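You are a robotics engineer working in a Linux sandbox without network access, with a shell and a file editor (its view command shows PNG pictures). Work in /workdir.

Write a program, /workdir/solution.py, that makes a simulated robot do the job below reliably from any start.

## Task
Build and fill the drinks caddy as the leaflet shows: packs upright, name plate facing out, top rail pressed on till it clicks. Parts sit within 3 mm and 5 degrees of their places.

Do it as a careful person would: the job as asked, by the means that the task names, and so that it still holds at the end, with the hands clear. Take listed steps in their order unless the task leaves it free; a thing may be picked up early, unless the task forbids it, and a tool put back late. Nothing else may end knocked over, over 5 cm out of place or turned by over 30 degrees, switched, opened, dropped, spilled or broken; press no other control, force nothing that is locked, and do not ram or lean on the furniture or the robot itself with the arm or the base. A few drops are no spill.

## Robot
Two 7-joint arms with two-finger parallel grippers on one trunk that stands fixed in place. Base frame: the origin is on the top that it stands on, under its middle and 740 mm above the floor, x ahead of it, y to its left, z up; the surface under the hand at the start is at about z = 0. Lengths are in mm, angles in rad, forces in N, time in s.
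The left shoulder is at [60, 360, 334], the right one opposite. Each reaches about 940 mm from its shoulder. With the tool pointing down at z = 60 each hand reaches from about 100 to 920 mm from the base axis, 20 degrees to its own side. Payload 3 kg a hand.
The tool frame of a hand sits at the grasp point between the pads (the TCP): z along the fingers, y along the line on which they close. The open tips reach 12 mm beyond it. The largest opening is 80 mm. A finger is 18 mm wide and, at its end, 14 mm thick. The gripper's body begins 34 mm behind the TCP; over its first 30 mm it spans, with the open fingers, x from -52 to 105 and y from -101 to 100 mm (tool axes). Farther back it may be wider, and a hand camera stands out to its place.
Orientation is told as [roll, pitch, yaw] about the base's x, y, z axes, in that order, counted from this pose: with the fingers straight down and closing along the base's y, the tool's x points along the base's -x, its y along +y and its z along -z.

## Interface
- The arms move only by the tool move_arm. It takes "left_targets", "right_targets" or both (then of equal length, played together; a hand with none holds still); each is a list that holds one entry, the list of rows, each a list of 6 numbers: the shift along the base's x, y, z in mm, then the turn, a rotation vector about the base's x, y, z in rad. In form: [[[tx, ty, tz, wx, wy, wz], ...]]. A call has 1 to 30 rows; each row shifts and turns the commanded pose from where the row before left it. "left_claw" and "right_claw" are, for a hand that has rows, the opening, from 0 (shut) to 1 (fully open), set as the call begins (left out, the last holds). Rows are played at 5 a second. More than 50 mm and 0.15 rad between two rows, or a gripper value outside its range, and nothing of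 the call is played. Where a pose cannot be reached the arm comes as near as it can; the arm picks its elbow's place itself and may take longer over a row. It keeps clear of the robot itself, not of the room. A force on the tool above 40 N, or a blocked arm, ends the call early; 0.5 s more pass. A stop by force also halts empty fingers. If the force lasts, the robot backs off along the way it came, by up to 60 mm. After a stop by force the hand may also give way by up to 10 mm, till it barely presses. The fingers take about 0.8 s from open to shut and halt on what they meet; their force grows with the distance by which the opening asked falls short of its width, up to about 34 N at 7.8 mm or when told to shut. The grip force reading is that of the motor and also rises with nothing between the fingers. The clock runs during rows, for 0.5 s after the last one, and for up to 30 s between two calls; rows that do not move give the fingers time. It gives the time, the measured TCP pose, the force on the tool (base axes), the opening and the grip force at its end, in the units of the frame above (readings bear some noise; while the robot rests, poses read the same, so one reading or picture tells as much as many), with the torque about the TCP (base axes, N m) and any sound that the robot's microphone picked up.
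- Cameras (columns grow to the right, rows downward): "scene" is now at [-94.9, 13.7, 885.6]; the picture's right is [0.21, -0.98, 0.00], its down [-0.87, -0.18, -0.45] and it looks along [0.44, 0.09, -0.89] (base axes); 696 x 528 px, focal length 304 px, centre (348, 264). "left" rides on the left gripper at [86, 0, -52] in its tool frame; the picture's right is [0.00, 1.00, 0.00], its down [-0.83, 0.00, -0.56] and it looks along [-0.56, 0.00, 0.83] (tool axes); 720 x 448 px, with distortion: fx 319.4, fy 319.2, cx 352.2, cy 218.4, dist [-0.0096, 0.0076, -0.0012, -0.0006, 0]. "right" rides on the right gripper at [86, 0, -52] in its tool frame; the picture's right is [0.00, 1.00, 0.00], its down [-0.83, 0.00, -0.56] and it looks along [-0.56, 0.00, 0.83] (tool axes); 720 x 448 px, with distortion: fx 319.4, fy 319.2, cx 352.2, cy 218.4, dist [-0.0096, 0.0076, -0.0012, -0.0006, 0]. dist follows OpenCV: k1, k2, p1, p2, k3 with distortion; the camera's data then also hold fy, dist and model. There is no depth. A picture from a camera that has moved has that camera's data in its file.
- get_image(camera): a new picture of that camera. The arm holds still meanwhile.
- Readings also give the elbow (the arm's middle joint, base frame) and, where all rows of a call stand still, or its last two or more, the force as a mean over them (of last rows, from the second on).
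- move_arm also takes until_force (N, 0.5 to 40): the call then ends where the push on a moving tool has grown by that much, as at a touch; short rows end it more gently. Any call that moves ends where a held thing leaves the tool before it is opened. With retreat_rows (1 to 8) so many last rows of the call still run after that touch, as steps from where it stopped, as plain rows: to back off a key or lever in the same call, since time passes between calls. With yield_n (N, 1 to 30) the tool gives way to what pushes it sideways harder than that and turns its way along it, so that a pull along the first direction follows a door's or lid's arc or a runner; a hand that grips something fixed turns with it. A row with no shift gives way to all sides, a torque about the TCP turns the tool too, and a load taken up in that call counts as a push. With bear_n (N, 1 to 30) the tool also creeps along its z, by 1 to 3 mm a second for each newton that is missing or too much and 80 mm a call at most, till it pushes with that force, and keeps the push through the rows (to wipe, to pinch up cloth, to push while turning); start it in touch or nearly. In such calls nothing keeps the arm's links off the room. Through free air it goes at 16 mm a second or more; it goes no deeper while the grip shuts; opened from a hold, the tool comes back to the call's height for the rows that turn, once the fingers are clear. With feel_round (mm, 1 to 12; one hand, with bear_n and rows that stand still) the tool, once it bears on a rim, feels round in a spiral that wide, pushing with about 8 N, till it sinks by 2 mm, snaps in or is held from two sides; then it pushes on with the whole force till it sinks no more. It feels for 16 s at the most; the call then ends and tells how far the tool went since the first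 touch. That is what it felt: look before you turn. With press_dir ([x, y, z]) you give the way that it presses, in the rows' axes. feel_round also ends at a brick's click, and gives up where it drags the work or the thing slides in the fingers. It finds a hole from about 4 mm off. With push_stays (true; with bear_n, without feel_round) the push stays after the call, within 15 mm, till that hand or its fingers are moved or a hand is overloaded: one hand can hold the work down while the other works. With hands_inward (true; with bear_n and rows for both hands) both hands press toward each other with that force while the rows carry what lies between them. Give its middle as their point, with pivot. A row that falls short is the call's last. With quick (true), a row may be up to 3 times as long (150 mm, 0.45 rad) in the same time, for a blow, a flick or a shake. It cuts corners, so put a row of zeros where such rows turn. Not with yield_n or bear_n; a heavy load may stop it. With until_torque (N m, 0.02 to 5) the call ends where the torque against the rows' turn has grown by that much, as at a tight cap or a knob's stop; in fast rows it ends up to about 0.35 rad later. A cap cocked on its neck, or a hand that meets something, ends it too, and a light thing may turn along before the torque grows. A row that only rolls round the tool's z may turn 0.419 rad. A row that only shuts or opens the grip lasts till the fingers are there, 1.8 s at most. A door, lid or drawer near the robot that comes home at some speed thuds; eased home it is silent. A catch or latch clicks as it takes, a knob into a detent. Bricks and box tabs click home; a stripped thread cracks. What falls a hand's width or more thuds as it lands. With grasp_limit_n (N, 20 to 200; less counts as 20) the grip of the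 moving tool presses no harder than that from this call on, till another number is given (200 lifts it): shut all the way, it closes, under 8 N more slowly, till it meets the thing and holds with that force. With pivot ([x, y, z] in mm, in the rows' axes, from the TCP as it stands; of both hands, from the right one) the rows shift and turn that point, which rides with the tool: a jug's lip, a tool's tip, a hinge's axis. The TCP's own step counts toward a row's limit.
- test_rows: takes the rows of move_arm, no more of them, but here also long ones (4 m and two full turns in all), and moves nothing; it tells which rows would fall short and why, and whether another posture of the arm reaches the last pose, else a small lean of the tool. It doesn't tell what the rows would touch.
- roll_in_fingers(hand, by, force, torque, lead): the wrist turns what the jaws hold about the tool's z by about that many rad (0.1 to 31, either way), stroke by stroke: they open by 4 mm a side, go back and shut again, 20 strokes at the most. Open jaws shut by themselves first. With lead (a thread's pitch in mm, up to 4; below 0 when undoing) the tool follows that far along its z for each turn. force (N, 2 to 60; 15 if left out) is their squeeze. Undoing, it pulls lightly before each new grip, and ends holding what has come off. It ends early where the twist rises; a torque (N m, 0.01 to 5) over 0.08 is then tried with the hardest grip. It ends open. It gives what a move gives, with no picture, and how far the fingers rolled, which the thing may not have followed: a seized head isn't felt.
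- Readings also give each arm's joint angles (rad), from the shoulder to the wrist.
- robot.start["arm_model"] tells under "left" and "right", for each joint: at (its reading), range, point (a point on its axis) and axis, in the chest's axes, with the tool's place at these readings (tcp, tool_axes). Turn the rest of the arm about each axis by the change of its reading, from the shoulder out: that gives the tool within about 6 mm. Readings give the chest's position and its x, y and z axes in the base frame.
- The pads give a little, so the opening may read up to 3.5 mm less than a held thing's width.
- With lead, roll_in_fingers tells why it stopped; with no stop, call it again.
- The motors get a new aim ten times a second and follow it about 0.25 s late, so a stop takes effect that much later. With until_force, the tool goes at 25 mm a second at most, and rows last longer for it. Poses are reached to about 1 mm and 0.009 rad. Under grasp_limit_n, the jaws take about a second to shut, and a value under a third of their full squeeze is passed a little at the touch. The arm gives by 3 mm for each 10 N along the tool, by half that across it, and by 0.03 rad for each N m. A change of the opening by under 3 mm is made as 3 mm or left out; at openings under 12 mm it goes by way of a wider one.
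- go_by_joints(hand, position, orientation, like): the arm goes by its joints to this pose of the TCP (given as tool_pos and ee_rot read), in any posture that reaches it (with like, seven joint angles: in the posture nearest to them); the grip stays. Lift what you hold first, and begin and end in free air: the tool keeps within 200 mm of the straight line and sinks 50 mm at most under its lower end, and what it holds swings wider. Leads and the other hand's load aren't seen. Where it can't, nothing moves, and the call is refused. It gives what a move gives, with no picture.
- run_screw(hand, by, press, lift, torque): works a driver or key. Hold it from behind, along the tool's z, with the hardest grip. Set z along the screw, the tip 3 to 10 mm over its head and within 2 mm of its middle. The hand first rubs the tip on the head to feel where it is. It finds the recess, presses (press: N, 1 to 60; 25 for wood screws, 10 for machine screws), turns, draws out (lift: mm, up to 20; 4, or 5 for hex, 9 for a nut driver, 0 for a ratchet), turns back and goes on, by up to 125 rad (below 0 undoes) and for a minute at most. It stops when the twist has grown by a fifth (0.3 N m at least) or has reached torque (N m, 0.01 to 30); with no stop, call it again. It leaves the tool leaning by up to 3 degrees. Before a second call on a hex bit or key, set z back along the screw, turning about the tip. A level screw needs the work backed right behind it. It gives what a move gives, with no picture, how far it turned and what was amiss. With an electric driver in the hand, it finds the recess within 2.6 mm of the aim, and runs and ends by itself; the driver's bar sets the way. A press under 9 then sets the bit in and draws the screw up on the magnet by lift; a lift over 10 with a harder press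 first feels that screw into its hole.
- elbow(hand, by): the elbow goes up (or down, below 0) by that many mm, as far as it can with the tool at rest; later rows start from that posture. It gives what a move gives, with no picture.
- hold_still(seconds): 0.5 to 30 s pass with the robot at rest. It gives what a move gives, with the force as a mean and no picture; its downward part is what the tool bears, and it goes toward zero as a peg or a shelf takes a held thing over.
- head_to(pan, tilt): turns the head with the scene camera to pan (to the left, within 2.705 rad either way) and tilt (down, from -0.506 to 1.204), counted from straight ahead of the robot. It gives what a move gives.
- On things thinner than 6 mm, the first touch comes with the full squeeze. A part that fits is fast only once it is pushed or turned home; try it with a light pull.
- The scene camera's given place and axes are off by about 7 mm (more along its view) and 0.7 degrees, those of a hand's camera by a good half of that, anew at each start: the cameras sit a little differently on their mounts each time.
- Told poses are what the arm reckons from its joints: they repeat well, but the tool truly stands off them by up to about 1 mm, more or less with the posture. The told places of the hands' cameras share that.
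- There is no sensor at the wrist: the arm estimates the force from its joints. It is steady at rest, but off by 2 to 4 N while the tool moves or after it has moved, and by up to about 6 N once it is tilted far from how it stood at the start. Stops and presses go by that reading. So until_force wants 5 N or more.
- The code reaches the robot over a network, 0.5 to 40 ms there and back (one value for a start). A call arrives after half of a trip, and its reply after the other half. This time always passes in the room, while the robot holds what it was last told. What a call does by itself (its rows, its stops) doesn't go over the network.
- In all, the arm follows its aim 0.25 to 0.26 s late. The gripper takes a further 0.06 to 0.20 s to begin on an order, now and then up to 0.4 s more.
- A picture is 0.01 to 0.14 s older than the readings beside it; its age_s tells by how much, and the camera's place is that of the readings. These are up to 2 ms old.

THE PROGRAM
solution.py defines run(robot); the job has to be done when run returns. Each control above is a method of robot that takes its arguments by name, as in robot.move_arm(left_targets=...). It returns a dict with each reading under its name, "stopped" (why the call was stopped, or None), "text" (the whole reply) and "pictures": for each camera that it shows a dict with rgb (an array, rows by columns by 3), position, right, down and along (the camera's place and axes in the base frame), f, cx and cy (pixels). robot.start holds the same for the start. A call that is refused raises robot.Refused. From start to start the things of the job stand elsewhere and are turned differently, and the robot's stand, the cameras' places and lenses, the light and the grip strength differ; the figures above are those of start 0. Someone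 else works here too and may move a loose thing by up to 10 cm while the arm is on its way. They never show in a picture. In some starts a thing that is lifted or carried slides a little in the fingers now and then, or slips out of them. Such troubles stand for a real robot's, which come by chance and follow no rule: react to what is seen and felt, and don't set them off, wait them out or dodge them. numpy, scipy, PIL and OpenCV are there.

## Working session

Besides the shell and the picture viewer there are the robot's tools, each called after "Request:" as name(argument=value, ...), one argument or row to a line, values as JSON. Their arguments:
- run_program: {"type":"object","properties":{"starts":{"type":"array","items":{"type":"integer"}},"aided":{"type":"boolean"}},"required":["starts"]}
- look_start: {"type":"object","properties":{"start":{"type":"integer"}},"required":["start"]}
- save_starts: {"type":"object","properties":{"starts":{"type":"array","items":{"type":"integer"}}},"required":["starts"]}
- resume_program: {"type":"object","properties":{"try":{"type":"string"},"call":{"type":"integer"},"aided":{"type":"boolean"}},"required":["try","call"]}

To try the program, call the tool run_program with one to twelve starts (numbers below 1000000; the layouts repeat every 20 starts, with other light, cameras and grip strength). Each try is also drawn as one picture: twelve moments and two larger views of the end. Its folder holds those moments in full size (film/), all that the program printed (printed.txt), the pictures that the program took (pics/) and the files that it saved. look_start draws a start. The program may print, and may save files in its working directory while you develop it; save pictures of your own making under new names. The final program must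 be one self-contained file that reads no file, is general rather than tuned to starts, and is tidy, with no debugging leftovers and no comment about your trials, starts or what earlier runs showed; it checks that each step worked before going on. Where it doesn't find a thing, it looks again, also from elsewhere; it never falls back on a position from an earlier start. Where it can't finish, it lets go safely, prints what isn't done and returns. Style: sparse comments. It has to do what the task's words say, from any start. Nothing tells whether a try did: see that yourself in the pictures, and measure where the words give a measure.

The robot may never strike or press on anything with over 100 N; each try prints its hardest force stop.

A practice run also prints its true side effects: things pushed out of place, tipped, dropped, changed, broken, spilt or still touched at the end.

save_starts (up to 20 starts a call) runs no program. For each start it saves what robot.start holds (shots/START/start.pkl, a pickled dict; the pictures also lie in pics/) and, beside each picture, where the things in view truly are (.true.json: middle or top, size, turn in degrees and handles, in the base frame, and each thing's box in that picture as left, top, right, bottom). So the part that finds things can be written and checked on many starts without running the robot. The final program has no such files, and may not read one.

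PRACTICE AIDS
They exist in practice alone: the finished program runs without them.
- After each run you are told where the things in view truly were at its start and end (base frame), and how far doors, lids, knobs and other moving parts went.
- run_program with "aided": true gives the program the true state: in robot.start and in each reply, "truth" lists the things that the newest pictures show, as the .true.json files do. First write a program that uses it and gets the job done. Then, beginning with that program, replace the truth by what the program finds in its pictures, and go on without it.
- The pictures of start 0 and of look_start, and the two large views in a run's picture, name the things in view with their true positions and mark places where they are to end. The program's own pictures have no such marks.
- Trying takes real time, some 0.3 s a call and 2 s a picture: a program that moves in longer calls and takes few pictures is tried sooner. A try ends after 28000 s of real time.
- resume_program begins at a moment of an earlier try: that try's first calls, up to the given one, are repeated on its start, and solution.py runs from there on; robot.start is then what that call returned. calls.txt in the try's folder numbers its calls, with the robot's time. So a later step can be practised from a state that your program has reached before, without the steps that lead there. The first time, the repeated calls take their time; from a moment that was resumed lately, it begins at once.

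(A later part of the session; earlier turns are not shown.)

```bash
cd /workdir && cat src/c_vision.py src/d_search.py
```

```text
# ---------------------------------------------------------------- fitting shapes to pictures

PIXEL_NOISE, BLUR_NOISE, SURFACE_NOISE = 0.7, 0.5, 0.12
POSE_NOISE = np.array([0.4, 0.4, 0.4, 0.001, 0.001, 0.001])
MOUNT_NOISE = np.array([3, 3, 4, 0.007, 0.007, 0.007])
RESTING = np.array([8, 8, 0.7, 0.003, 0.003, 0.1])
ANYHOW = np.array([8, 8, 6, 0.1, 0.1, 0.1])


def camera_pose(picture):
    axes = np.array([picture[k] for k in ("right", "down", "along")]).T
    return pose(picture["position"], Rotation.from_matrix(axes).as_matrix())


class View:
    """One picture of a hand camera, with the tool's pose when it was taken."""

    def __init__(self, picture, arm):
        self.arm, self.rgb = arm, picture["rgb"].astype(np.float32)
        # The readings tell the tool's place best, the picture's data its axes.
        self.tool = pose(arm.T[:3, 3], camera_pose(picture)[:3, :3] @ arm.mount[:3, :3].T)
        self.told = self.tool @ arm.mount
        self.f = np.array([picture["f"], picture.get("fy", picture["f"])])
        self.centre = np.array([picture["cx"], picture["cy"]])
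        self.dist = np.array(picture.get("dist", np.zeros(5)), float)
        self.size = np.array(self.rgb.shape[1::-1])
        self.free = None
        self.fingers = [(Shape(finger_boxes(arm.width) + GROW * (0.5 + arm.doubt)), self.tool)]

    @property
    def camera(self):
        return self.told @ self.arm.mount_error

    def project(self, points):
        c = apply(inv(self.camera), points)
        z = np.maximum(c[..., 2], 1.0)
        x, y = c[..., 0] / z, c[..., 1] / z
        r = np.minimum(x * x + y * y, 3.0)
        k1, k2, p1, p2 = self.dist[:4]
        g = 1 + r * (k1 + r * k2)
        uv = np.stack([x * g + 2 * p1 * x * y + p2 * (r + 2 * x * x),
                       y * g + 2 * p2 * x * y + p1 * (r + 2 * y * y)], -1)
        return np.where(c[..., 2:] > 10, uv * self.f + self.centre, -1e3)

    def sample(self, uv):
        grid = uv.reshape(len(uv), -1, 2).astype(np.float32)
        return cv2.remap(self.rgb, grid, None, cv2.INTER_LINEAR, borderMode=cv2.BORDER_REPLICATE).reshape(uv.shape[:-1] + (3,))

    def frames(self, uv):
        return ((uv > 4) & (uv < self.size - 5)).all(-1)

    def open_at(self, uv):
        """Which pixels show something else than the fingers."""
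        free = np.ones(self.rgb.shape[:2], np.uint8)
        for low, high in self.fingers[0][0].boxes + GROW:
            corners = self.project(apply(self.tool, np.where(CORNERS > 0, high, low)))
            cv2.fillConvexPoly(free, cv2.convexHull(corners.astype(np.int32)), 0)
        column, row = np.moveaxis(np.clip(uv, 0, self.size - 1).astype(int), -1, 0)
        return free[row, column] * self.frames(uv)

    def sees(self, points, screens=()):
        """Which points lie in the picture and behind neither the fingers nor a (shape, pose) of screens."""
        uv = self.project(points)
        ok = self.frames(uv)
        if self.free is not None:
            ok[ok] = self.free[tuple(np.rint(uv[ok]).astype(int).T[::-1])]
        for shape, T in [*self.fingers, *screens]:
            back = inv(T)
            ok[ok] = ~hidden(apply(back, self.camera[:3, 3]), apply(back, points[ok]), shape.boxes - GROW * 0.6)
        return ok


class Edges:
    """Contrast profiles across the visible edges of a shape, in one view."""
    STEP = 0.5

    def __init__(self, view, shape, T, reach, screens=()):
        R, camera = T[:3, :3], view.camera
        e = shape.outline(apply(inv(T), camera[:3, 3]))
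        a, b = apply(T, e[:, :3]), apply(T, e[:, 3:6])
        ray = camera[:3, 3] - (a + b) / 2
        ray /= norm(ray)[:, None]
        facing = np.stack([(ray * (e[:, k:k + 3] @ R.T)).sum(1) for k in (6, 9)], 1)
        along = view.project(b) - view.project(a)
        ok = (facing.max(1) > 0.05) & (norm(along) > 2.5)
        ok &= view.sees(np.vstack([a, b]), [(shape, T), *screens]).reshape(2, -1).all(0)
        self.view, self.index, self.count = view, np.flatnonzero(ok), ok.sum()
        if not self.count:
            return
        e, a, b, along, facing = e[ok], a[ok], b[ok], along[ok], facing[ok]
        self.points, self.weight = (a + b) / 2, np.minimum(norm(along), 20) / 20
        runs = np.abs(e[:, 3:6] - e[:, :3]).argmax(1)
        totals = np.bincount(runs, self.weight)
        self.share = self.weight * np.minimum(np.sqrt(totals.max() / totals[runs]), 4)
        normal = along[:, ::-1] * (1, -1) / norm(along)[:, None]
        c = apply(inv(camera), self.points)
        slope = normal * view.f / c[:, 2:]
        self.slope = np.c_[slope, -(slope * c[:, :2]).sum(1) / c[:, 2]] @ camera[:3, :3].T

        self.half = int(reach / self.STEP) + 2
        offsets = np.arange(-self.half - 2, self.half + 3) * self.STEP
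        spots = view.project(a[:, None] + (b - a)[:, None] * np.linspace(0.05, 0.95, 9)[:, None])
        colour = view.sample(spots[:, :, None] + normal[:, None, None] * offsets[:, None]).mean(1)
        change = (colour[:, 4:] + colour[:, 3:-1] - colour[:, 1:-3] - colour[:, :-4]) / 3
        change /= colour.mean(2, keepdims=True).mean(1, keepdims=True) + 12
        grey = change.mean(2)
        tint = norm(change - grey[..., None])
        outward = np.array([(self.slope * (e[:, k:k + 3] @ R.T)).sum(1) for k in (6, 9)])
        self.outward, self.bulge = np.sign(outward).mean(0), outward.sum(0)
        sign = (-e[:, 12] * np.sign(outward[1]) * (facing[:, 0] > 0.05))[:, None]
        grey = np.where(sign == 0, grey, np.maximum(grey * sign, 0))
        self.contrast = np.hypot(grey, np.where(sign == 0, 1.0, 0.5) * tint)
        self.response = self.contrast ** 2 / (self.contrast ** 2 + 0.04 ** 2)
        self.crest = self.response * (self.contrast / (cv2.dilate(self.contrast, np.ones((1, 9))) + 1e-6)) ** 2

    def jacobian(self, origin):
        return np.c_[self.slope, np.cross(self.points - origin, self.slope)]

    def score(self, origin, twists, slack):
        """Summed edge evidence, within slack pixels, with the shape moved by each twist."""
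        crest = cv2.GaussianBlur(cv2.dilate(self.crest, np.ones((1, 2 * int(slack) + 1))), (0, 1), slack + 0.3)
        k = np.rint(twists @ self.jacobian(origin).T / self.STEP).astype(int)
        return crest[np.arange(self.count), np.clip(k + self.half, 0, 2 * self.half)] @ self.share

    def match(self, spread):
        """Offset in pixels to the likeliest contrast peak of each edge, and that peak's response."""
        c = self.contrast
        at = np.arange(1 - self.half, self.half) * self.STEP
        peak = (c[:, 1:-1] >= c[:, :-2]) & (c[:, 1:-1] > c[:, 2:])
        merit = peak * np.sqrt(c[:, 1:-1]) * np.exp(-0.5 * (at / spread) ** 2)
        k, rows = merit.argmax(1), np.arange(self.count)
        lo, mid, hi = c[rows, k], c[rows, k + 1], c[rows, k + 2]
        fine = np.clip(0.5 * (lo - hi) / np.minimum(lo - 2 * mid + hi, -1e-9), -0.5, 0.5)
        return at[k] + fine * self.STEP, self.response[rows, k + 1] * peak[rows, k]

    def equations(self, origin, spread):
        """Normal equations for the shape's twist about origin, allowing for a blurred outline and the told pose's error."""
        offset, response = self.match(spread)
        w = np.sqrt(self.weight * self.share) * response * np.maximum(1 - (offset / (2 * spread)) ** 2, 0) ** 2 / PIXEL_NOISE ** 2
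        J = self.jacobian(origin)
        N, noise = np.c_[J, self.outward, self.bulge], np.r_[POSE_NOISE, BLUR_NOISE, SURFACE_NOISE]
        shared = (J.T * w) @ N @ np.linalg.inv((N.T * w) @ N + np.diag(noise ** -2.0))
        K = (J.T - shared @ N.T) * w
        return K @ J, K @ offset


def edges_in(views, shape, T, reach, screens=()):
    return [edges for edges in (Edges(view, shape, T, reach, screens) for view in views) if edges.count > 2]


def support(views, shape, T, screens=(), swell=0):
    """The share of the shape's visible edges that the pictures bear out, with its outline up to swell steps off."""
    found, total = edges_in(views, shape, T, 3, screens), 0
    for e in found:
        crest = cv2.dilate(e.crest, np.ones((1, 3)))
        total += max(crest[np.arange(e.count), e.half + (k * e.outward).astype(int)] @ e.share for k in range(-swell, swell + 1))
    return total / (sum(e.share.sum() for e in found) + 1.5)


def snap(views, shape, T, spans, screens=(), axes=np.eye(3)):
    """T moved to where the edges agree best, within spans (a twist's six limits, in axes)."""
    spans, turn = np.array(spans, float), np.kron(np.eye(2), axes)
    found = edges_in(views, shape, T, 0, screens)
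    if not found:
        return T
    pace = np.abs(np.vstack([edges.jacobian(T[:3, 3]) for edges in found]) @ turn)
    found = edges_in(views, shape, T, np.percentile(pace @ spans, 90) + 3, screens)
    pace = np.percentile(pace, 95, axis=0)
    slack = 0.8
    while np.prod(2 * np.ceil(spans * pace / slack) + 1) > 4000:
        slack *= 1.15
    counts = np.ceil(spans * pace / slack)
    cell, best = spans / np.maximum(counts, 1), np.zeros((1, 6))
    while True:
        grid = np.stack(np.meshgrid(*[np.arange(-n, n + 1) for n in counts]), -1).reshape(-1, 6)
        twists = np.unique((best[:, None] + grid * cell).reshape(-1, 6).round(6), axis=0)
        score = sum(edges.score(T[:3, 3], twists @ turn.T, slack) for edges in found)
        score *= 1 - 0.04 * norm(twists / (spans + 1e-9)) ** 2
        best = twists[np.argsort(-score)[:max(8, 2000 // 3 ** np.count_nonzero(spans))]]
        if slack < 1:
            return nudged(T, turn @ best[0])
        slack, cell, counts = slack / 2, cell / 2, np.minimum(counts, 1)


def fit(views, shape, T, sigmas=RESTING, screens=(), spreads=(2, 1.3, 1), prior=None, axes=np.eye(3)):
    """The pose that suits the edges best; sigmas (in axes) tell how far it may lie from the prior."""
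    prior = T if prior is None else prior
    turn = np.kron(np.eye(2), axes)
    stiffness = turn @ np.diag(np.asarray(sigmas) ** -2.0) @ turn.T
    for spread in spreads:
        H, g = stiffness.copy(), stiffness @ gap(T, prior)
        for edges in edges_in(views, shape, T, 2 * spread + 1, screens):
            h, pull = edges.equations(T[:3, 3], spread)
            H, g = H + h, g + pull
        T = nudged(T, np.linalg.solve(H, g))
    return T


def calibrate(arm, views, thing):
    """Finds how the hand's camera truly sits, together with the pose of a resting thing."""
    shape, prior = thing.shape, thing.T
    stiffness = np.r_[MOUNT_NOISE, RESTING] ** -2.0
    for spans in ((16, 16, 12, 0, 0, 0.04), (7, 7, 5, 0, 0, 0.02), (4, 4, 3, 0, 0, 0.01), None, None, None):
        H, g = np.diag(stiffness), stiffness * np.r_[gap(arm.mount_error, np.eye(4)), gap(thing.T, prior)]
        for view in views:
            T = thing.T
            if spans:
                T = fit([view], shape, snap([view], shape, T, spans), (5, 5, 5, 0.01, 0.01, 0.02))
            if support([view], shape, T) < 0.45:
                continue
            h, pull = Edges(view, shape, T, 3).equations(T[:3, 3], 1)
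            R, arm_of_turn = view.camera[:3, :3], T[:3, 3] - view.camera[:3, 3]
            A = np.c_[-np.kron(np.eye(2), R), np.eye(6)]
            A[:3, 3:6] = -np.cross(R.T, arm_of_turn).T
            H, g = H + A.T @ h @ A, g + A.T @ (pull + h @ gap(thing.T, T))
        step = np.linalg.solve(H, g)
        arm.mount_error = arm.mount_error @ pose(step[:3], rot(step[3:6]))
        thing.T = nudged(thing.T, step[6:])


def pad_offset(views, width):
    """Where the middle between the pads shows in the tool's axes. The mean of the views blurs all else away."""
    blend, pads = copy.copy(views[0]), pads_shape(width)
    blend.rgb, blend.fingers = np.mean([view.rgb for view in views], 0), []
    T = fit([blend], pads, snap([blend], pads, blend.tool, (3, 3, 3, 0, 0, 0)), (3, 3, 3, 0.002, 0.002, 0.002))
    return (inv(blend.tool) @ T)[:3, 3] * (support([blend], pads, T) > 0.5)


# ---------------------------------------------------------------- searching the pictures

DIRECTIONS = 24


def ridges(rgb):
    """For each direction, counted from down the rows, how clearly (up to 255) an edge runs that way at each pixel."""
    image = cv2.GaussianBlur(np.log(rgb + 12), (0, 0), 0.7)
    gx, gy = (cv2.Sobel(image, cv2.CV_32F, *order) / 8 for order in ((0, 1), (1, 0)))
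    xx, xy, yy = (cv2.blur((a * b).mean(2), (2, 2)) for a, b in ((gx, gx), (gx, gy), (gy, gy)))
    scale = 1 / (0.5 * (xx + yy) + 0.5 * cv2.dilate(xx + yy, np.ones((3, 3))) + 0.03 ** 2)
    along, askew = (yy - xx) * scale, -2 * xy * scale
    return np.array([cv2.convertScaleAbs(np.maximum(along * float(np.cos(angle)) + askew * float(np.sin(angle)), 0) ** 2, alpha=255)
                     for angle in np.arange(DIRECTIONS) * 2 * PI / DIRECTIONS])


class Level:
    """What the views agree to see in one level plane: edge strength by direction, on a grid."""

    def __init__(self, views, z, region, step, blur=3):
        self.z, self.step = z, step
        self.xs, self.ys = (np.arange(lo, hi, step) for lo, hi in region)
        grid = np.stack(np.meshgrid(self.xs, self.ys, [z], indexing="ij"), -1)[:, :, 0]
        self.strength, count = np.zeros((DIRECTIONS,) + grid.shape[:2], np.float32), np.float32(0.7)
        for view in views:
            uv = view.project(grid)
            seen = cv2.erode(view.open_at(uv), np.ones((3, 3)))
            self.strength += [cv2.dilate(ridge * seen, np.ones((blur, blur))) for ridge in ridges(view.sample(uv))]
            count = count + seen
        self.strength /= 255 * count

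    def match(self, lines, yaws):
        """For each grid point, how well an outline (rows of middle and direction) fits there at best, and its yaw."""
        lengthwise = np.abs(lines[:, 2 + np.abs(lines[:, 2:]).sum(0).argmax()]) > 0.5
        weights = np.where(lengthwise, 0.7 / lengthwise.sum(), 0.3 / (~lengthwise).sum()).astype(np.float32)
        pad = int(norm(lines[:, :2]).max() / self.step) + 2
        padded = np.pad(self.strength, ((0, 0), (pad, pad), (pad, pad)))
        rows, columns = self.strength.shape[1:]
        best, turned = np.zeros((2, rows, columns), np.float32)
        for yaw in yaws:
            R = rot(EZ * yaw)[:2, :2]
            offsets = np.rint(lines[:, :2] @ R.T / self.step).astype(int) + pad
            kinds = np.rint((np.arctan2(lines[:, 3], lines[:, 2]) + yaw) / PI * DIRECTIONS).astype(int)
            score = np.zeros_like(best)
            for (i, j), k, weight in zip(offsets, kinds % DIRECTIONS, weights):
                score += weight * padded[k, i:i + rows, j:j + columns]
            turned[score > best] = yaw
            best = np.maximum(best, score)
        return best, turned

    def peaks(self, score, turned, count, half):
        """The best places, at most two within each outline of these half sizes."""
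        size = 2 * int(4 / self.step) + 1
        i, j = np.nonzero((score >= cv2.dilate(score, np.ones((size, size)))) & (score > 0))
        found = []
        for k in np.argsort(-score[i, j])[:30 * count]:
            T = flat(self.xs[i[k]], self.ys[j[k]], self.z, turned[i[k], j[k]])
            if sum((np.abs(apply(inv(other), T[:3, 3])[:2]) < half + 4).all() for other in found) < 2:
                found.append(T)
            if len(found) == count:
                break
        return found


def top_outline(shape, R=np.eye(3)):
    """For a shape resting with axes R: the edges of its upper face, and the heights of that face and of its foot."""
    a, b = shape.edges[:, :3] @ R.T, shape.edges[:, 3:6] @ R.T
    middle = (shape.lo + shape.hi) / 2 @ R.T
    level = np.abs(a[:, 2] - b[:, 2]) < 0.1
    top = a[level, 2].max()
    upper = level & (a[:, 2] > top - 0.5)
    lines = np.c_[((a + b) / 2 - middle)[upper, :2], ((b - a) / norm(b - a)[:, None])[upper, :2]]
    return lines, pose((-middle[0], -middle[1], -top), R), top - (np.array([shape.lo, shape.hi]) @ R[2]).min()


def candidates(views, shape, floor, region, count, R=np.eye(3), step=1.5, yaws=(0, PI), blur=3):
    """Poses where the shape may rest on the floor height, the likeliest first."""
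    lines, below, height = top_outline(shape, R)
    reach = norm(lines[:, :2]).max()
    level = Level(views, floor + height, np.array(region) + (-reach, reach), step, blur)
    score, turned = level.match(lines[::len(lines) // 80 + 1], np.arange(*yaws, blur * step / reach))
    return [T @ below for T in level.peaks(score, turned, count, np.abs(lines[:, :2]).max(0))]


def likeness(view, strength, edges, poses):
    """For each pose, the summed strength along the edges that face the camera, and their number."""
    seen, e = (inv(view.camera) @ poses)[:, :3].astype(np.float32), edges.T.astype(np.float32)
    eye = -(seen[..., :3] * seen[..., 3:]).sum(1)
    facing = np.maximum(*(eye @ e[k:k + 3] - (e[:3] * e[k:k + 3]).sum(0) for k in (6, 9))) > 0
    a, b = (np.moveaxis(seen[..., :3] @ e[k:k + 3] + seen[..., 3:], 1, 0) for k in (0, 3))
    a, b = (p[:2] / np.maximum(p[2], 1) for p in (a, b))
    kind = np.rint(np.arctan2(*(b - a)) * (DIRECTIONS / PI)).astype(int) % DIRECTIONS
    column, row = (np.clip((a[k] + b[k]) * float(view.f[k] / 2) + float(view.centre[k]), 0, view.size[k] - 1.0).astype(int) for k in (0, 1))
    value = strength[kind, row, column] * facing
    return np.array([value.sum(1), (value != 0).sum(1)])


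def hunt(views, strengths, shape, poses, sway, count):
    """The poses that suit the edges best, found by letting the better of many stray in their own axes, less in each round."""
    random, middle, outline = np.random.default_rng(0), pose((shape.lo + shape.hi) / 2), shape.outline(1e4 * EY)
    for slack in (6, 4, 3, 2, 1):
        edges, total = outline[::len(outline) // (40 + 240 // slack) + 1], 0
        for view, strength in zip(views, strengths):
            spread = [cv2.blur(cv2.dilate(ridge, np.ones((slack + 1,) * 2)), (slack,) * 2) for ridge in strength]
            excess = np.array([ridge.astype(np.int16) - cv2.blur(ridge, (41, 41)) - 13 for ridge in spread])
            excess[:, [0, -1]] = excess[..., [0, -1]] = 0
            total += np.hstack([likeness(view, excess, edges, poses[k:k + 1000]) for k in range(0, len(poses), 1000)])
        poses = distinct(shape, poses[np.argsort(-total[0] / np.sqrt(total[1] + 10))[:3000]], 100 if slack > 1 else count)
        if slack > 1:
            twists = random.normal(size=(100, len(poses), 6)) * sway * slack / 6
            twists[0] = 0
            poses = (poses @ twisted(middle, twists) @ inv(middle)).reshape(-1, 4, 4)
    return poses


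def distinct(shape, poses, count, apart=4.0):
    """The first poses that each put the shape's corners somewhere else."""
    corners = np.where(CORNERS > 0, shape.hi, shape.lo) @ poses[:, :3, :3].transpose(0, 2, 1) + poses[:, None, :3, 3]
    kept, left = [], np.ones(len(poses), bool)
    while left.any() and len(kept) < count:
        kept.append(left.argmax())
        left &= norm(corners - corners[kept[-1]]).max(1) > apart
    return poses[kept]


def overlaps(shape, T, others, by=2.0):
    return any(separation(solids(shape.boxes, T), solids(other.boxes, at), 1) < -by for other, at in others)


def buried(shape, T, others):
    """Whether so much of the shape would lie within the others that no groove, tipping or shifting explains it."""
    points = apply(T, np.random.default_rng(0).uniform(*body_of(shape), (300, 3)))
    dots = np.c_[points, np.zeros_like(points), np.tile(np.eye(3).ravel(), (len(points), 1))]
    return np.mean(separations(dots, np.vstack([solids(other.boxes, at) for other, at in others]), 1) < 0) > 0.3


def polish(views, shape, T, screens, may_lean):
    """The pose near T that the pictures bear out best, after its support."""
    T = fit(views, shape, snap(views, shape, T, (3, 3, 1.5, 0, 0, 0.02), screens), RESTING, screens)
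    score = support(views, shape, T, screens)
    if may_lean and score > 0.35:
        turn = 18 / np.max(shape.hi - shape.lo)
        leant = fit(views, shape, snap(views, shape, T, (3, 3, 3, turn, turn, turn), screens), ANYHOW, screens)
        if support(views, shape, leant, screens) > score + 0.05:
            return support(views, shape, leant, screens), leant
    return score, T


def search(views, shape, region, count, floors, rests, screens):
    """Up to count poses where the pictures show the shape, apart from the screens and each other, after their supports."""
    rough = [fit(views, shape, T, spreads=(3, 2, 1.3, 1)) for floor in floors for R in rests
             for T in candidates(views, shape, floor, region, 2 * count + 2, R)]
    kept = []
    for T in sorted(rough, key=lambda T: -support(views, shape, T)):
        if len(kept) < count and not overlaps(shape, T, kept) and not buried(shape, T, screens):
            kept.append((shape, T))
    found = [polish(views, shape, T, [*screens, *kept[:k], *kept[k + 1:]], len(rests) > 1) for k, (_, T) in enumerate(kept)]
    found.sort(key=lambda item: -item[0])
    return [(score, T) for k, (score, T) in enumerate(found)
            if not overlaps(shape, T, [(shape, better) for _, better in found[:k]], 3) and not buried(shape, T, screens)]


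def unclaimed(view, screens):
    """The view without the pixels that show the fingers, or an edge or the print of one of the screens."""
    free = view.open_at(np.moveaxis(np.indices(view.size), 0, -1)).T.copy()
    for shape, T in screens:
        if shape in (PACK, LEAFLET, PLATE):
            points = view.project(apply(T, np.random.default_rng(0).uniform(shape.lo, shape.hi, (2000, 3))))
            if view.frames(points).any():
                cv2.fillConvexPoly(free, cv2.convexHull(points[view.frames(points)].astype(np.int32)), 0)
        edges = shape.outline(apply(inv(T), view.camera[:3, 3]))[Edges(view, shape, T, 0, screens).index, :6]
        cv2.polylines(free, view.project(apply(T, edges.reshape(-1, 2, 3))).round().astype(np.int32), False, 0, 3)
    view = copy.copy(view)
    view.free = free
    return view


def along_lines(view, strength, ends):
    """The mean strength along lines in a picture, given by their ends."""
    kind = np.rint(np.arctan2(*(ends[:, 1] - ends[:, 0]).T) / PI * DIRECTIONS).astype(int) % DIRECTIONS
    uv = np.linspace(ends[:, 0], ends[:, 1], 9)
    column, row = np.moveaxis(np.clip(uv, 0, view.size - 1).astype(int), -1, 0)
    return np.sqrt(strength[kind, row, column] / 255 * view.frames(uv)).mean(0) ** 2


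def segments(view, strength):
    """The straight edges of a picture, as the rays to their two ends."""
    grey = np.log(view.rgb.mean(2) / 12 + 1) * 82
    ends = cv2.createLineSegmentDetector().detect(grey.astype(np.uint8))[0].reshape(-1, 2, 2)
    ends = ends[(norm(ends[:, 1] - ends[:, 0]) > 12) & (along_lines(view, strength, ends) > 0.1)]
    return np.insert((ends - view.centre) / view.f, 2, 1, axis=2) @ view.camera[:3, :3].T


def straight_edges(views, strengths):
    """The ends of edges in space, the clearest first: for each edge of a picture, the one that all views bear out best."""
    strengths = [np.array([cv2.dilate(ridge, np.ones((2, 2))) for ridge in strength]) for strength in strengths]
    cameras, found, merits = [(view.camera[:3, 3], segments(view, s)) for view, s in zip(views, strengths)], [], []
    for a, rays in cameras:
        b = np.vstack([np.tile(b, (len(theirs), 1)) for b, theirs in cameras if b is not a])
        theirs = np.vstack([theirs for b, theirs in cameras if b is not a])
        normals = np.cross(theirs[:, 0], theirs[:, 1])
        ends = a + np.moveaxis((normals * (b - a)).sum(1) / (rays @ normals.T), 2, 1)[..., None] * rays[:, None]
        middles = ends.mean(2) - b
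        between = (np.cross(theirs[:, 0], middles) * np.cross(middles, theirs[:, 1])).sum(2) > 0
        ok, merit = between & ((ends[..., 2] > -4) & (ends[..., 2] < 160)).all(2), np.zeros(between.shape)
        merit[ok] = sum(along_lines(view, strength, view.project(ends[ok])) for view, strength in zip(views, strengths))
        found.append(ends[np.arange(len(ends)), merit.argmax(1)])
        merits.append(merit.max(1))
    found = np.vstack(found)
    return found[np.argsort(-np.hstack(merits) ** 2 * np.sqrt(np.minimum(norm(found[:, 1] - found[:, 0]), 60)))]


def unexplained(edges, region, known, count):
    """The first edges in a region that differ from each other and belong to none of the known solids."""
    lo, hi = np.array([*region, (2.5, 130)]).T
    edges, kept = edges[((edges > lo) & (edges < hi)).all((1, 2))], []
    while len(edges) and len(kept) < count:
        dots = solids(np.repeat(np.linspace(*edges[0], 3)[:, None], 2, 1), np.eye(4))
        if separations(dots, known, 5).max() > 2:
            kept.append(edges[0])
        edges = edges[np.minimum(norm(edges - edges[0]).max(1), norm(edges - edges[0, ::-1]).max(1)) > 8]
    return kept


def poses_along(shape, a, b):
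    """The poses above the table that put one of the shape's long edges on the line from a to b."""
    lo, hi = body_of(shape)
    k, length = (hi - lo).argmax(), norm(b - a)
    axis, corners = np.eye(3)[k], np.where(CORNERS > 0, hi, lo)
    starts = [corner + axis * slide for corner in corners[CORNERS[:, k] <= 0] for slide in np.arange(-3, hi[k] - lo[k] - length + 7, 4)]
    line_up = Rotation.align_vectors([b - a], [axis])[0].as_matrix()
    rolled = np.array([pose(a, line_up @ rot(axis * roll)) for roll in np.arange(0, 2 * PI, 0.15)])
    poses = (rolled[:, None] @ np.reshape([pose(-start) for start in starts], (-1, 4, 4))).reshape(-1, 4, 4)
    return poses[(poses[:, 2, :3] @ corners.T).min(1) + poses[:, 2, 3] > -2.5]


def search_fallen(views, shape, region, screens):
    """Poses, at any slant, where unclaimed views show the shape apart from the screens, after their supports."""
    known = np.vstack([solids(other.boxes, T) for other, T in screens])
    strengths = [ridges(view.rgb) * view.free for view in views]
    poses = [poses_along(shape, *ends) for ends in unexplained(straight_edges(views, strengths), region, known, 25)]
    if not sum(map(len, poses)):
        return []
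    lo, hi = body_of(shape)
    sway = np.r_[2.5, 2.5, 2.5, 4 / np.maximum(norm((hi - lo) * (1 - np.eye(3))), 40)]
    found = []
    for T in hunt(views, strengths, shape, np.vstack(poses), sway, 20):
        if not buried(shape, T, screens):
            T = fit(views, shape, T, ANYHOW, screens, (3, 2, 1.3, 1, 1))
            found.append((support(views, shape, T, screens), T))
    return sorted(found, key=lambda item: -item[0])


def patches(views, shape, T, axis, side, screens):
    """One face of a block as each view shows it: colours at about 2 mm, which of them are seen, and how squarely."""
    half = (shape.hi - shape.lo) / 2
    spans = [np.linspace(2 - h, h - 2, int(h)) for h in np.delete(half, axis)]
    grid = np.insert(np.stack(np.meshgrid(*spans, indexing="ij"), -1), axis, side * half[axis], -1)
    points = apply(T, grid + shape.lo + half)
    for view in views:
        ray = view.camera[:3, 3] - points.mean((0, 1))
        facing = side * ray @ T[:3, axis] / norm(ray)
        if facing > 0.25:
            seen = view.sees(points.reshape(-1, 3), screens).reshape(points.shape[:2])
            if seen.mean() > 0.3:
                yield view.sample(view.project(points)), seen, facing


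def tint_of(views, T, screens):
    """A pack's colour, as the logarithms of red and of blue over green."""
    total, weight = np.zeros(2), 1e-6
    for axis, side in itertools.product(range(3), (-1, 1)):
        for rgb, seen, facing in patches(views, PACK, T, axis, side, screens):
            w = facing ** 2 * np.sqrt(seen.sum())
            total += w * np.median(np.log((rgb[seen][:, [0, 2]] + 5) / (rgb[seen][:, 1:2] + 5)), 0)
            weight += w
    return total / weight


def uprightness(views, T, screens):
    """Above 0 where the cup that is printed on a pack's wide faces lies in the half that T takes for the lower."""
    votes = []
    for side in (-1, 1):
        for rgb, seen, facing in patches(views, PACK, T, 1, side, screens):
            if seen[3:-3, 14:27].mean() > 0.9:
                grey = np.log(rgb.mean(2) + 8)
                ink = np.abs(grey[9:14].mean(0) - (grey[:2].mean(0) + grey[-2:].mean(0)) / 2)
                lower, upper = ink[13:18].mean(), ink[-18:-13].mean()
                votes.append(facing * (lower - upper) / (lower + upper + 0.1))
    return sum(votes)


def lettering(views, T, side, screens):
    """How strongly one face of the name plate is printed above and below its middle, or None if no view shows it."""
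    marks = []
    for rgb, seen, _ in patches(views, PLATE, T, 1, side, screens):
        if seen[5:-5, 4:13].mean() > 0.8:
            ink = np.abs(np.diff(np.log(rgb.mean(2) + 8), axis=0))[5:-5].mean(0)
            marks.append((ink[9:13].mean(), ink[4:8].mean()))
    return max(marks, key=max, default=None)
```

```bash
cd /workdir && cat src/e_arm.py src/f_cell.py
```

```text
# ---------------------------------------------------------------- arms

DOWN = np.diag([-1.0, 1.0, -1.0])
STILL = [0.0] * 6


def pointing(yaw, tilt=0.0):
    """Tool axes; a tilt above 0 leans the wrist away from the camera's side."""
    return rot(EZ * yaw) @ rot(EY * tilt) @ DOWN


class Arm:
    def __init__(self, robot, side):
        self.robot, self.side = robot, side
        start, model = robot.start, robot.start["arm_model"][side]
        chest = pose(start["chest position"], np.array(start["chest axes"]).T)
        self.zero, self.limits = np.array(model["at"]), np.array(model["range"])
        self.points, self.axes = apply(chest, model["point"]), np.array(model["axis"]) @ chest[:3, :3].T
        self.axes /= norm(self.axes)[:, None]
        self.zero_tool = chest @ pose(model["tcp"], np.array(model["tool_axes"]).T)
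        self.shoulder = self.points[0]
        # Out of the way, with the upper arm nearly upright: there the elbow can be turned back from any posture.
        self.berth = self.forward(np.array([[0.75 * np.sign(self.shoulder[1] * self.axes[0, 2]), 0.1, 0, 2.1, 0, PI - 2.2, 0]]))[0][0]
        self.clicks, self.pads = 0, np.eye(4)
        self.read(start)
        self.aim, self.opening = self.T, self.width
        self.mount = inv(self.T) @ camera_pose(start["pictures"][side])
        self.mount_error, self.doubt = np.eye(4), 6.0
        self.held = self.grasp = self.span = self.inspected = None

    def read(self, reply):
        side = self.side
        axes = Rotation.from_euler("xyz", reply[side + "_ee_rot"]).as_matrix() @ DOWN
        self.T = pose(reply[side + "_tool_pos"], axes) @ self.pads
        self.q, self.width = np.array(reply[side + "_joint angles"]), reply[side + "_width"]
        self.force, self.stopped, self.text = np.array(reply[side + "_force"]), reply["stopped"], reply["text"]
        self.clicks += "click" in self.text or "snap" in self.text

    def call(self, control, **arguments):
        try:
            reply = getattr(self.robot, control)(**arguments)
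        except self.robot.Refused as refusal:
            raise Trouble("the %s arm refused: %s" % (self.side, refusal))
        if control != "get_image":
            self.read(reply)
        return reply

    def recentre(self, offset):
        """Moves the tool frame to where the pads truly are."""
        step = pose(offset)
        self.pads, self.T, self.aim, self.mount = self.pads @ step, self.T @ step, self.aim @ step, inv(step) @ self.mount

    def forward(self, q):
        """Tool poses, and each joint's point and axis, for rows of joint angles."""
        R, t = np.tile(np.eye(3), (len(q), 1, 1)), np.zeros((len(q), 3))
        points, axes = np.empty((2, len(q), 7, 3))
        for i in range(7):
            points[:, i], axes[:, i] = R @ self.points[i] + t, R @ self.axes[i]
            R = R @ Rotation.from_rotvec(np.outer(q[:, i] - self.zero[i], self.axes[i])).as_matrix()
            t = points[:, i] - R @ self.points[i]
        T = np.tile(np.eye(4), (len(q), 1, 1))
        T[:, :3, :3], T[:, :3, 3] = R, t
        return T @ self.zero_tool, points, axes

    def solve(self, q, targets):
        """The joint angles near q that give the tool poses with the third joint left as it is, and which of them do."""
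        for _ in range(25):
            T, points, axes = self.forward(q)
            error = np.c_[(targets[:, :3, 3] - T[:, :3, 3]) / 300,
                          rotvec(targets[:, :3, :3] @ T[:, :3, :3].transpose(0, 2, 1))]
            J = np.concatenate([np.cross(axes, T[:, None, :3, 3] - points) / 300, axes], 2)
            J[:, 2] = 0
            step = (J @ np.linalg.solve(J.transpose(0, 2, 1) @ J + 1e-3 * np.eye(6), error[..., None]))[..., 0]
            q = q + step / np.maximum(1, np.abs(step).max(1, keepdims=True) / 0.35)
            if np.abs(step).max() < 1e-5:
                break
        return q, norm(error) < 2e-3

    def postures(self, targets):
        """Joint angles with the elbow straight up for each tool pose, and how awkward each is (over 10: out of reach)."""
        targets = np.reshape(targets, (-1, 4, 4))
        wrist = targets[:, :3, 3] - 210 * targets[:, :3, 2] - self.shoulder
        q = np.tile([0.0, 0.35, 0.0, 2.0, 0.0, 0.8, 0.0], (len(targets), 1))
        q[:, 0] = np.arctan2(wrist[:, 1], wrist[:, 0]) * self.axes[0, 2]
        turn = self.forward(q)[0][:, :3, :3].transpose(0, 2, 1) @ targets[:, :3, :3]
        q[:, 6] = np.arctan2(turn[:, 1, 0] - turn[:, 0, 1], turn[:, 0, 0] + turn[:, 1, 1])
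        q[:, 6] *= np.sign(self.axes[6] @ self.zero_tool[:3, 2])
        q, solved = self.solve(q, targets)
        _, points, axes = self.forward(q)
        middle = self.limits.mean(1)
        q = middle + wrap(q - middle)
        wrists = np.stack([wrist + self.shoulder, points[:, 4]], 1)
        apart = norm(wrists[..., :2] - self.shoulder[:2] * (1, -1)).min(1)
        slack = np.c_[q - self.limits[:, 0], self.limits[:, 1] - q, (q[:, 3] - 0.55) / 2, (apart - 285) / 200,
                      norm(np.cross(axes[:, 4], axes[:, 6])) - 0.05]
        # By leaning its elbow the robot folds a little closer than the upright one allows, most with a straight wrist.
        slack[:, 10] = 2 * (slack[:, 10] + 0.04 + 0.05 * np.cos(q[:, 4]) ** 2)
        cost = (np.maximum(1 - slack / 0.35, 0) ** 2).sum(1) * 3 + 0.2 * q[:, 4] ** 2
        return q, np.where(solved & (slack.min(1) > 0.05), cost, 100)

    def rows(self, rows, opening=None, **options):
        """Plays rows of shifts and turns; tells whether something stopped them."""
        if opening is not None:
            self.opening = min(opening, 80)
            options[self.side + "_claw"] = float(self.opening / 80)
        for first in range(0, len(rows), 30):
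            path = list(itertools.accumulate(np.array(rows[first:first + 30]), nudged, initial=self.aim))
            told = np.array(path) @ inv(self.pads)
            steps = [gap(a, b).round(6).tolist() for a, b in zip(told, told[1:])]
            self.call("move_arm", **{self.side + "_targets": [steps]}, **options)
            self.aim = path[-1]
            if self.stopped or "out of reach" in self.text:
                self.aim, self.stopped = self.T, self.stopped or "out of reach"
            elif norm(gap(path[0], self.aim)[:3]) > 60 and norm(self.force) < 8:
                # A stop leaves the commanded pose in doubt; long free moves show where it is.
                self.aim = nudged(self.aim, 0.4 * gap(self.aim, self.T))
            if self.held and self.width < self.span - min(4, 0.7 * self.span):
                thing, self.held = self.held, None
                thing.T, thing.lost = self.T @ inv(self.grasp), True
                raise Trouble("it slipped out of the fingers")
            if self.stopped:
                return True
        return False

    def follow(self, poses, opening=None, rest=0, **options):
        rows = [gap(a, b) for a, b in zip([self.aim, *poses], poses)]
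        return self.rows(rows + [STILL] * rest, opening, **options)

    def shift(self, by, step=45.0, opening=None, rest=0, **options):
        return self.follow(line(self.aim, shifted(self.aim, by), step), opening, rest, **options)

    @property
    def twisted(self):
        return abs(self.q[2]) > 1.3

    def swivel(self, share):
        """Joint angles that undo this share of the elbow's drift, and how far the tool strays on the way there."""
        turn = share * self.q[2]
        q, solved = self.solve(self.q[None] + (turn, 0, -turn, 0, 0, 0, 0), self.forward(self.q[None])[0])
        way = self.forward(np.linspace(self.q, q[0], 9))[0][:, :3, 3]
        within = ((q > self.limits[:, 0]) & (q < self.limits[:, 1] - 0.02)).all()
        return q[0], norm(way - way[0]).max() if solved[0] and within else np.inf

    def take_posture(self, q):
        """Tells whether the robot found a way to these joint angles."""
        told = self.aim @ inv(self.pads)
        try:
            self.call("go_by_joints", hand=self.side, position=told[:3, 3].tolist(), like=q.tolist(),
                      orientation=Rotation.from_matrix(told[:3, :3] @ DOWN).as_euler("xyz").tolist())
        except Trouble:
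            return False
        self.rows([STILL])
        return True

    def bulk(self, poses):
        """The solids of the hand, as it is and as it is told to open, and of its load at these tool poses."""
        load = [solids(self.held.shape.boxes, np.array(poses) @ inv(self.grasp))] if self.held else []
        return [hand(poses, self.width), hand(poses, self.opening), *load]

    def outward(self, T):
        away = (T[:3, 3] - self.shoulder) * (1, 1, 0)
        return away / norm(away)

    def arrived(self, T):
        error = gap(self.T, T)
        return norm(error[:3]) < 5 and norm(error[3:]) < 0.04

    def sweep(self, q, poses):
        """Rows' poses from one pose to another, along the path that turning the joints evenly gives."""
        def reached(shares):
            return self.forward(q[0] + np.outer(shares, q[1] - q[0]))[0]

        shares = np.linspace(0, 1, 41)
        dense = reached(shares)
        steps = np.maximum(norm(np.diff(dense[:, :3, 3], axis=0)) / 44,
                           norm(rotvec(dense[1:, :3, :3] @ dense[:-1, :3, :3].transpose(0, 2, 1))) / 0.135)
        length = np.r_[0, np.cumsum(steps)]
        shares = np.r_[np.interp(np.linspace(0, length[-1], int(length[-1]) + 2)[1:-1], length, shares), 1]
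        before, after = gap(dense[0], poses[0]), gap(dense[-1], poses[1])
        path = [nudged(T, before + s * (after - before)) for T, s in zip(reached(shares), shares)]
        return [T for a, b in zip([poses[0], *path], path) for T in line(a, b, 49, 0.148)]

    def viewpoint(self, at, distance, yaw, tilt):
        """The tool pose that aims the camera at a point."""
        R = pointing(yaw, tilt)
        return pose(np.asarray(at, float) - R @ (distance * self.mount[:3, 2] + self.mount[:3, 3]), R)

    def look(self):
        return View(self.call("get_image", camera=self.side)["pictures"][self.side], self)


# ---------------------------------------------------------------- moving about the table

HOVER = 40.0
MEETING_PLACES = ((560, -190, 200), (480, -90, 230), (400, 0, 270))


class Cell:
    """The two arms, what is known to stand round them, and safe ways between poses."""

    def __init__(self, robot):
        self.robot = robot
        self.arms = {side: Arm(robot, side) for side in ("left", "right")}
        self.things, self.racks, self.parked = [], [], set()
        unknown = Shape([box((100, 600), (-520, 660), (0, 105))])
        envelope = Shape([box((-330, 330), (-2, 2), (0, 300))])
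        self.outlines = [Thing("parts", unknown, np.eye(4)), Thing("leaflet", envelope, leaning(LEAFLET_X, 180))]

    def other(self, arm):
        return self.arms["left" if arm.side == "right" else "right"]

    def obstacles(self, skip=(), floor=True):
        held = [arm.held for arm in self.arms.values()]
        rows = [solids(thing.boxes, thing.T) for thing in self.things + self.racks + self.outlines
                if thing not in skip and thing not in held and not thing.lost]
        return np.vstack([solids(ROOM if floor else ROOM[1:], np.eye(4))] + rows)

    def clearance(self, arm, poses, alone=False):
        """The gap that the hand and its load leave at each of these tool poses."""
        other, obstacles = self.other(arm), self.obstacles()
        if not alone and other.side not in self.parked:
            obstacles = np.vstack([obstacles, *other.bulk([other.T])])
        return np.min([separations(part, obstacles, 55).reshape(len(poses), -1).min(1) for part in arm.bulk(poses)], 0)

    def exits(self, arm, T):
        """A few poses near T with much room, to which the straight way is no tighter than T is."""
        twists = np.random.default_rng(0).normal((0, 0, 30, 0, 0, 0), (22, 22, 18, 0.1, 0.1, 0.1), (200, 6))
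        room = np.array([self.clearance(arm, twisted(T, twists * share)) for share in (0, 0.25, 0.5, 0.75, 1)])
        merit = room[-1] - 100 * (room.min(0) < room[0] - 1.5) - arm.postures(twisted(T, twists))[1]
        return list(twisted(T, twists[np.argsort(-merit)[:2]]))

    def waypoints(self, arm, ends, cramped):
        """The two ends, then poses above them and high between them, with their joint angles."""
        exits = [U for T in ends for U in self.exits(arm, T)] if cramped else []
        raised = exits + [shifted(T, EZ * by + arm.outward(T) * out) for T in ends + exits
                          for by, out in ((30, 0), (70, 0), (120, 0), (170, 0), (50, 50), (120, 80)) if T[2, 3] + by < 330]
        q, cost = arm.postures(ends + raised)
        q[0] = q[0] if cost[0] < 10 else arm.q
        if cost[1] > 10:
            raise Trouble("the place is out of the %s hand's reach" % arm.side)
        upright = arm.postures([pose(arm.shoulder * (1, 1, 0) + (reach, 0, z), DOWN)
                                for reach in (380, 480, 600) for z in (210, 300)])[0]
        high = np.array([[turn, *bent[1:6], roll] for bent in upright for roll in q[:2, 6]
                         for turn in np.linspace(q[0, 0], q[1, 0], 4)])
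        kept = [k for k in range(len(q)) if k < 2 or cost[k] < 10]
        return np.array([*np.array(ends + raised)[kept], *arm.forward(high)[0]]), np.vstack([q[kept], high])

    def route(self, arm, target):
        for margin, cramped in ((50, False), (22, False), (8, False), (8, True), (3, True))[not arm.held:]:
            path = self.shortest(arm, *self.waypoints(arm, [arm.aim, target], cramped), margin)
            if path:
                return path
        raise Trouble("the %s hand has no clear way" % arm.side)

    def shortest(self, arm, poses, q, margin):
        """The shortest way between the first two poses that keeps clear of everything, by more the farther it is from them."""
        def clear(path):
            away = np.maximum(norm(np.array(path)[:, None, :2, 3] - poses[:2, :2, 3]) - 5, 0)
            return self.clearance(arm, path) >= np.minimum((room - 2 + margin / 100 * away).min(1), margin)

        room, legs = self.clearance(arm, poses[:2]), {}
        length = norm(poses[:, None, :3, 3] - poses[:, :3, 3]) / 60 + np.abs(q[:, None] - q).max(2) / 0.2 + 2
        length += 60 * np.maximum(q[:, 3] - 2.93, 0)
        length[:, ~clear(poses)] = 0
        while True:
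            previous = dijkstra(length, indices=0, return_predecessors=True)[1]
            if previous[1] < 0:
                return None
            way = [1]
            while way[0]:
                way.insert(0, previous[way[0]])
            for a, b in zip(way, way[1:]):
                if (a, b) not in legs:
                    path = legs[a, b] = arm.sweep(q[[a, b]], poses[[a, b]])
                    length[a, b] *= clear([T for A, B in zip([poses[a], *path], path) for T in line(A, B, 20, 0.08)]).all()
            if all(length[a, b] for a, b in zip(way, way[1:])):
                return [T for a, b in zip(way, way[1:]) for T in [*legs[a, b], poses[b]]]

    def travel(self, arm, target, opening=None):
        other = self.other(arm)
        if other.side not in self.parked and not other.held:
            self.park(other)
        self.parked.discard(arm.side)
        self.go(arm, target, opening, 1)

    def go(self, arm, target, opening=None, rest=0):
        arm.opening = arm.opening if opening is None else opening
        for _ in range(3):
            if arm.twisted and target is not arm.berth:
                self.go(arm, arm.berth, opening)
            arm.follow(self.route(arm, target), opening, rest)
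            if arm.arrived(target):
                return self.straighten(arm)
            if arm.stopped == "out of reach":
                self.unfold(arm)
            elif arm.stopped:
                raise Trouble("the %s hand met something" % arm.side)
            arm.aim = arm.T
        raise Trouble("the %s hand fell short" % arm.side)

    def straighten(self, arm):
        """Brings an elbow that has drifted aside back upright, in steps where the tool would stray too far."""
        if arm.twisted:
            arm.call("elbow", hand=arm.side, by=200)
        for _ in range(3):
            before = abs(arm.q[2])
            for share in (1, 0.5, 0.3) if before > 0.4 else ():
                q, stray = arm.swivel(share)
                if stray < (80 if arm.arrived(arm.berth) else 0.6 * self.clearance(arm, [arm.T])[0]) and arm.take_posture(q):
                    break
            if abs(arm.q[2]) > before - 0.1:
                return

    def unfold(self, arm):
        """Frees an arm that has leant its elbow too far."""
        way = line(arm.T, shifted(arm.T, 45 * arm.outward(arm.T) + 10 * EZ), 15)
        if self.clearance(arm, way).min() > 5:
            arm.follow(way)
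        arm.call("elbow", hand=arm.side, by=200)

    def park(self, arm):
        self.go(arm, arm.berth)
        self.parked.add(arm.side)

    def view(self, arm, T):
        self.travel(arm, T, None if arm.held else 80)
        return arm.look()

    def usable(self, arm, poses, margin=25.0, awkward=3.0):
        """Those of the poses that the arm reaches with room to spare, the easiest first."""
        (q, cost), room = arm.postures(poses), self.clearance(arm, poses, not self.other(arm).held)
        cost += 30 * np.maximum(q[:, 3] - 2.9, 0)
        return [poses[k] for k in np.argsort(cost) if cost[k] < awkward and room[k] > margin]

    def meeting(self, first, relative, penalties):
        """A pose in free air for one hand from which the other reaches one of the relative poses, and which one."""
        second, inward = self.other(first), -np.sign(first.shoulder[1])
        options = [(pose(at, rot(EX * inward * lean) @ rot(-EY * out) @ pointing(roll * PI / 6)), 0.5 * k)
                   for k, at in enumerate(MEETING_PLACES) for lean in (0.1, 0.45, 0.8, 1.15, 1.45)
                   for out in (-0.2, 0.25, 0.7) for roll in range(12)]
        poses, cost = (np.array(column) for column in zip(*options))
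        cost += first.postures(poses)[1] + 100 * (self.clearance(first, poses, True) < 25)
        theirs = poses[:, None] @ np.array(relative)
        i, j = np.nonzero((cost < 5)[:, None] & (theirs[..., 2, 2] < 0.15) & (inward * theirs[..., 1, 2] < 0.05))
        total = cost[i] + np.array(penalties)[j] + 2 * np.maximum(theirs[i, j, 2, 2] + 0.4, 0)
        i, j, total = (column[np.argsort(total)[:1500]] for column in (i, j, total))
        if len(i):
            total += np.maximum(*(second.postures(theirs[i, j] @ pose(-EZ * back))[1] for back in (0, HOVER)))
        for k in np.argsort(total)[:50]:
            if total[k] < 30 and self.clearance(second, theirs[i[k], j[k]][None], True)[0] > 25:
                return poses[i[k]], j[k]
        return None, None

    def varied(self, arm, poses, count):
        """A few usable poses that differ most in their axes, in an order that is quick to visit."""
        poses = self.usable(arm, poses)
        chosen = poses[:1]
        while len(chosen) < min(count, len(poses)):
            chosen.append(max(poses, key=lambda T: min(norm(gap(T, other)[3:]) for other in chosen)))
        rolls = arm.postures(chosen)[0][:, 6] if chosen else []
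        chosen = [chosen[k] for k in np.argsort(rolls)]
        return chosen[::-1] if chosen and arm.q[6] > np.mean(rolls) else chosen


def leaning(x, y):
    return flat(x, y, 5, -PI / 2) @ pose(R=rot(-EX * LEAFLET_LEAN))
```

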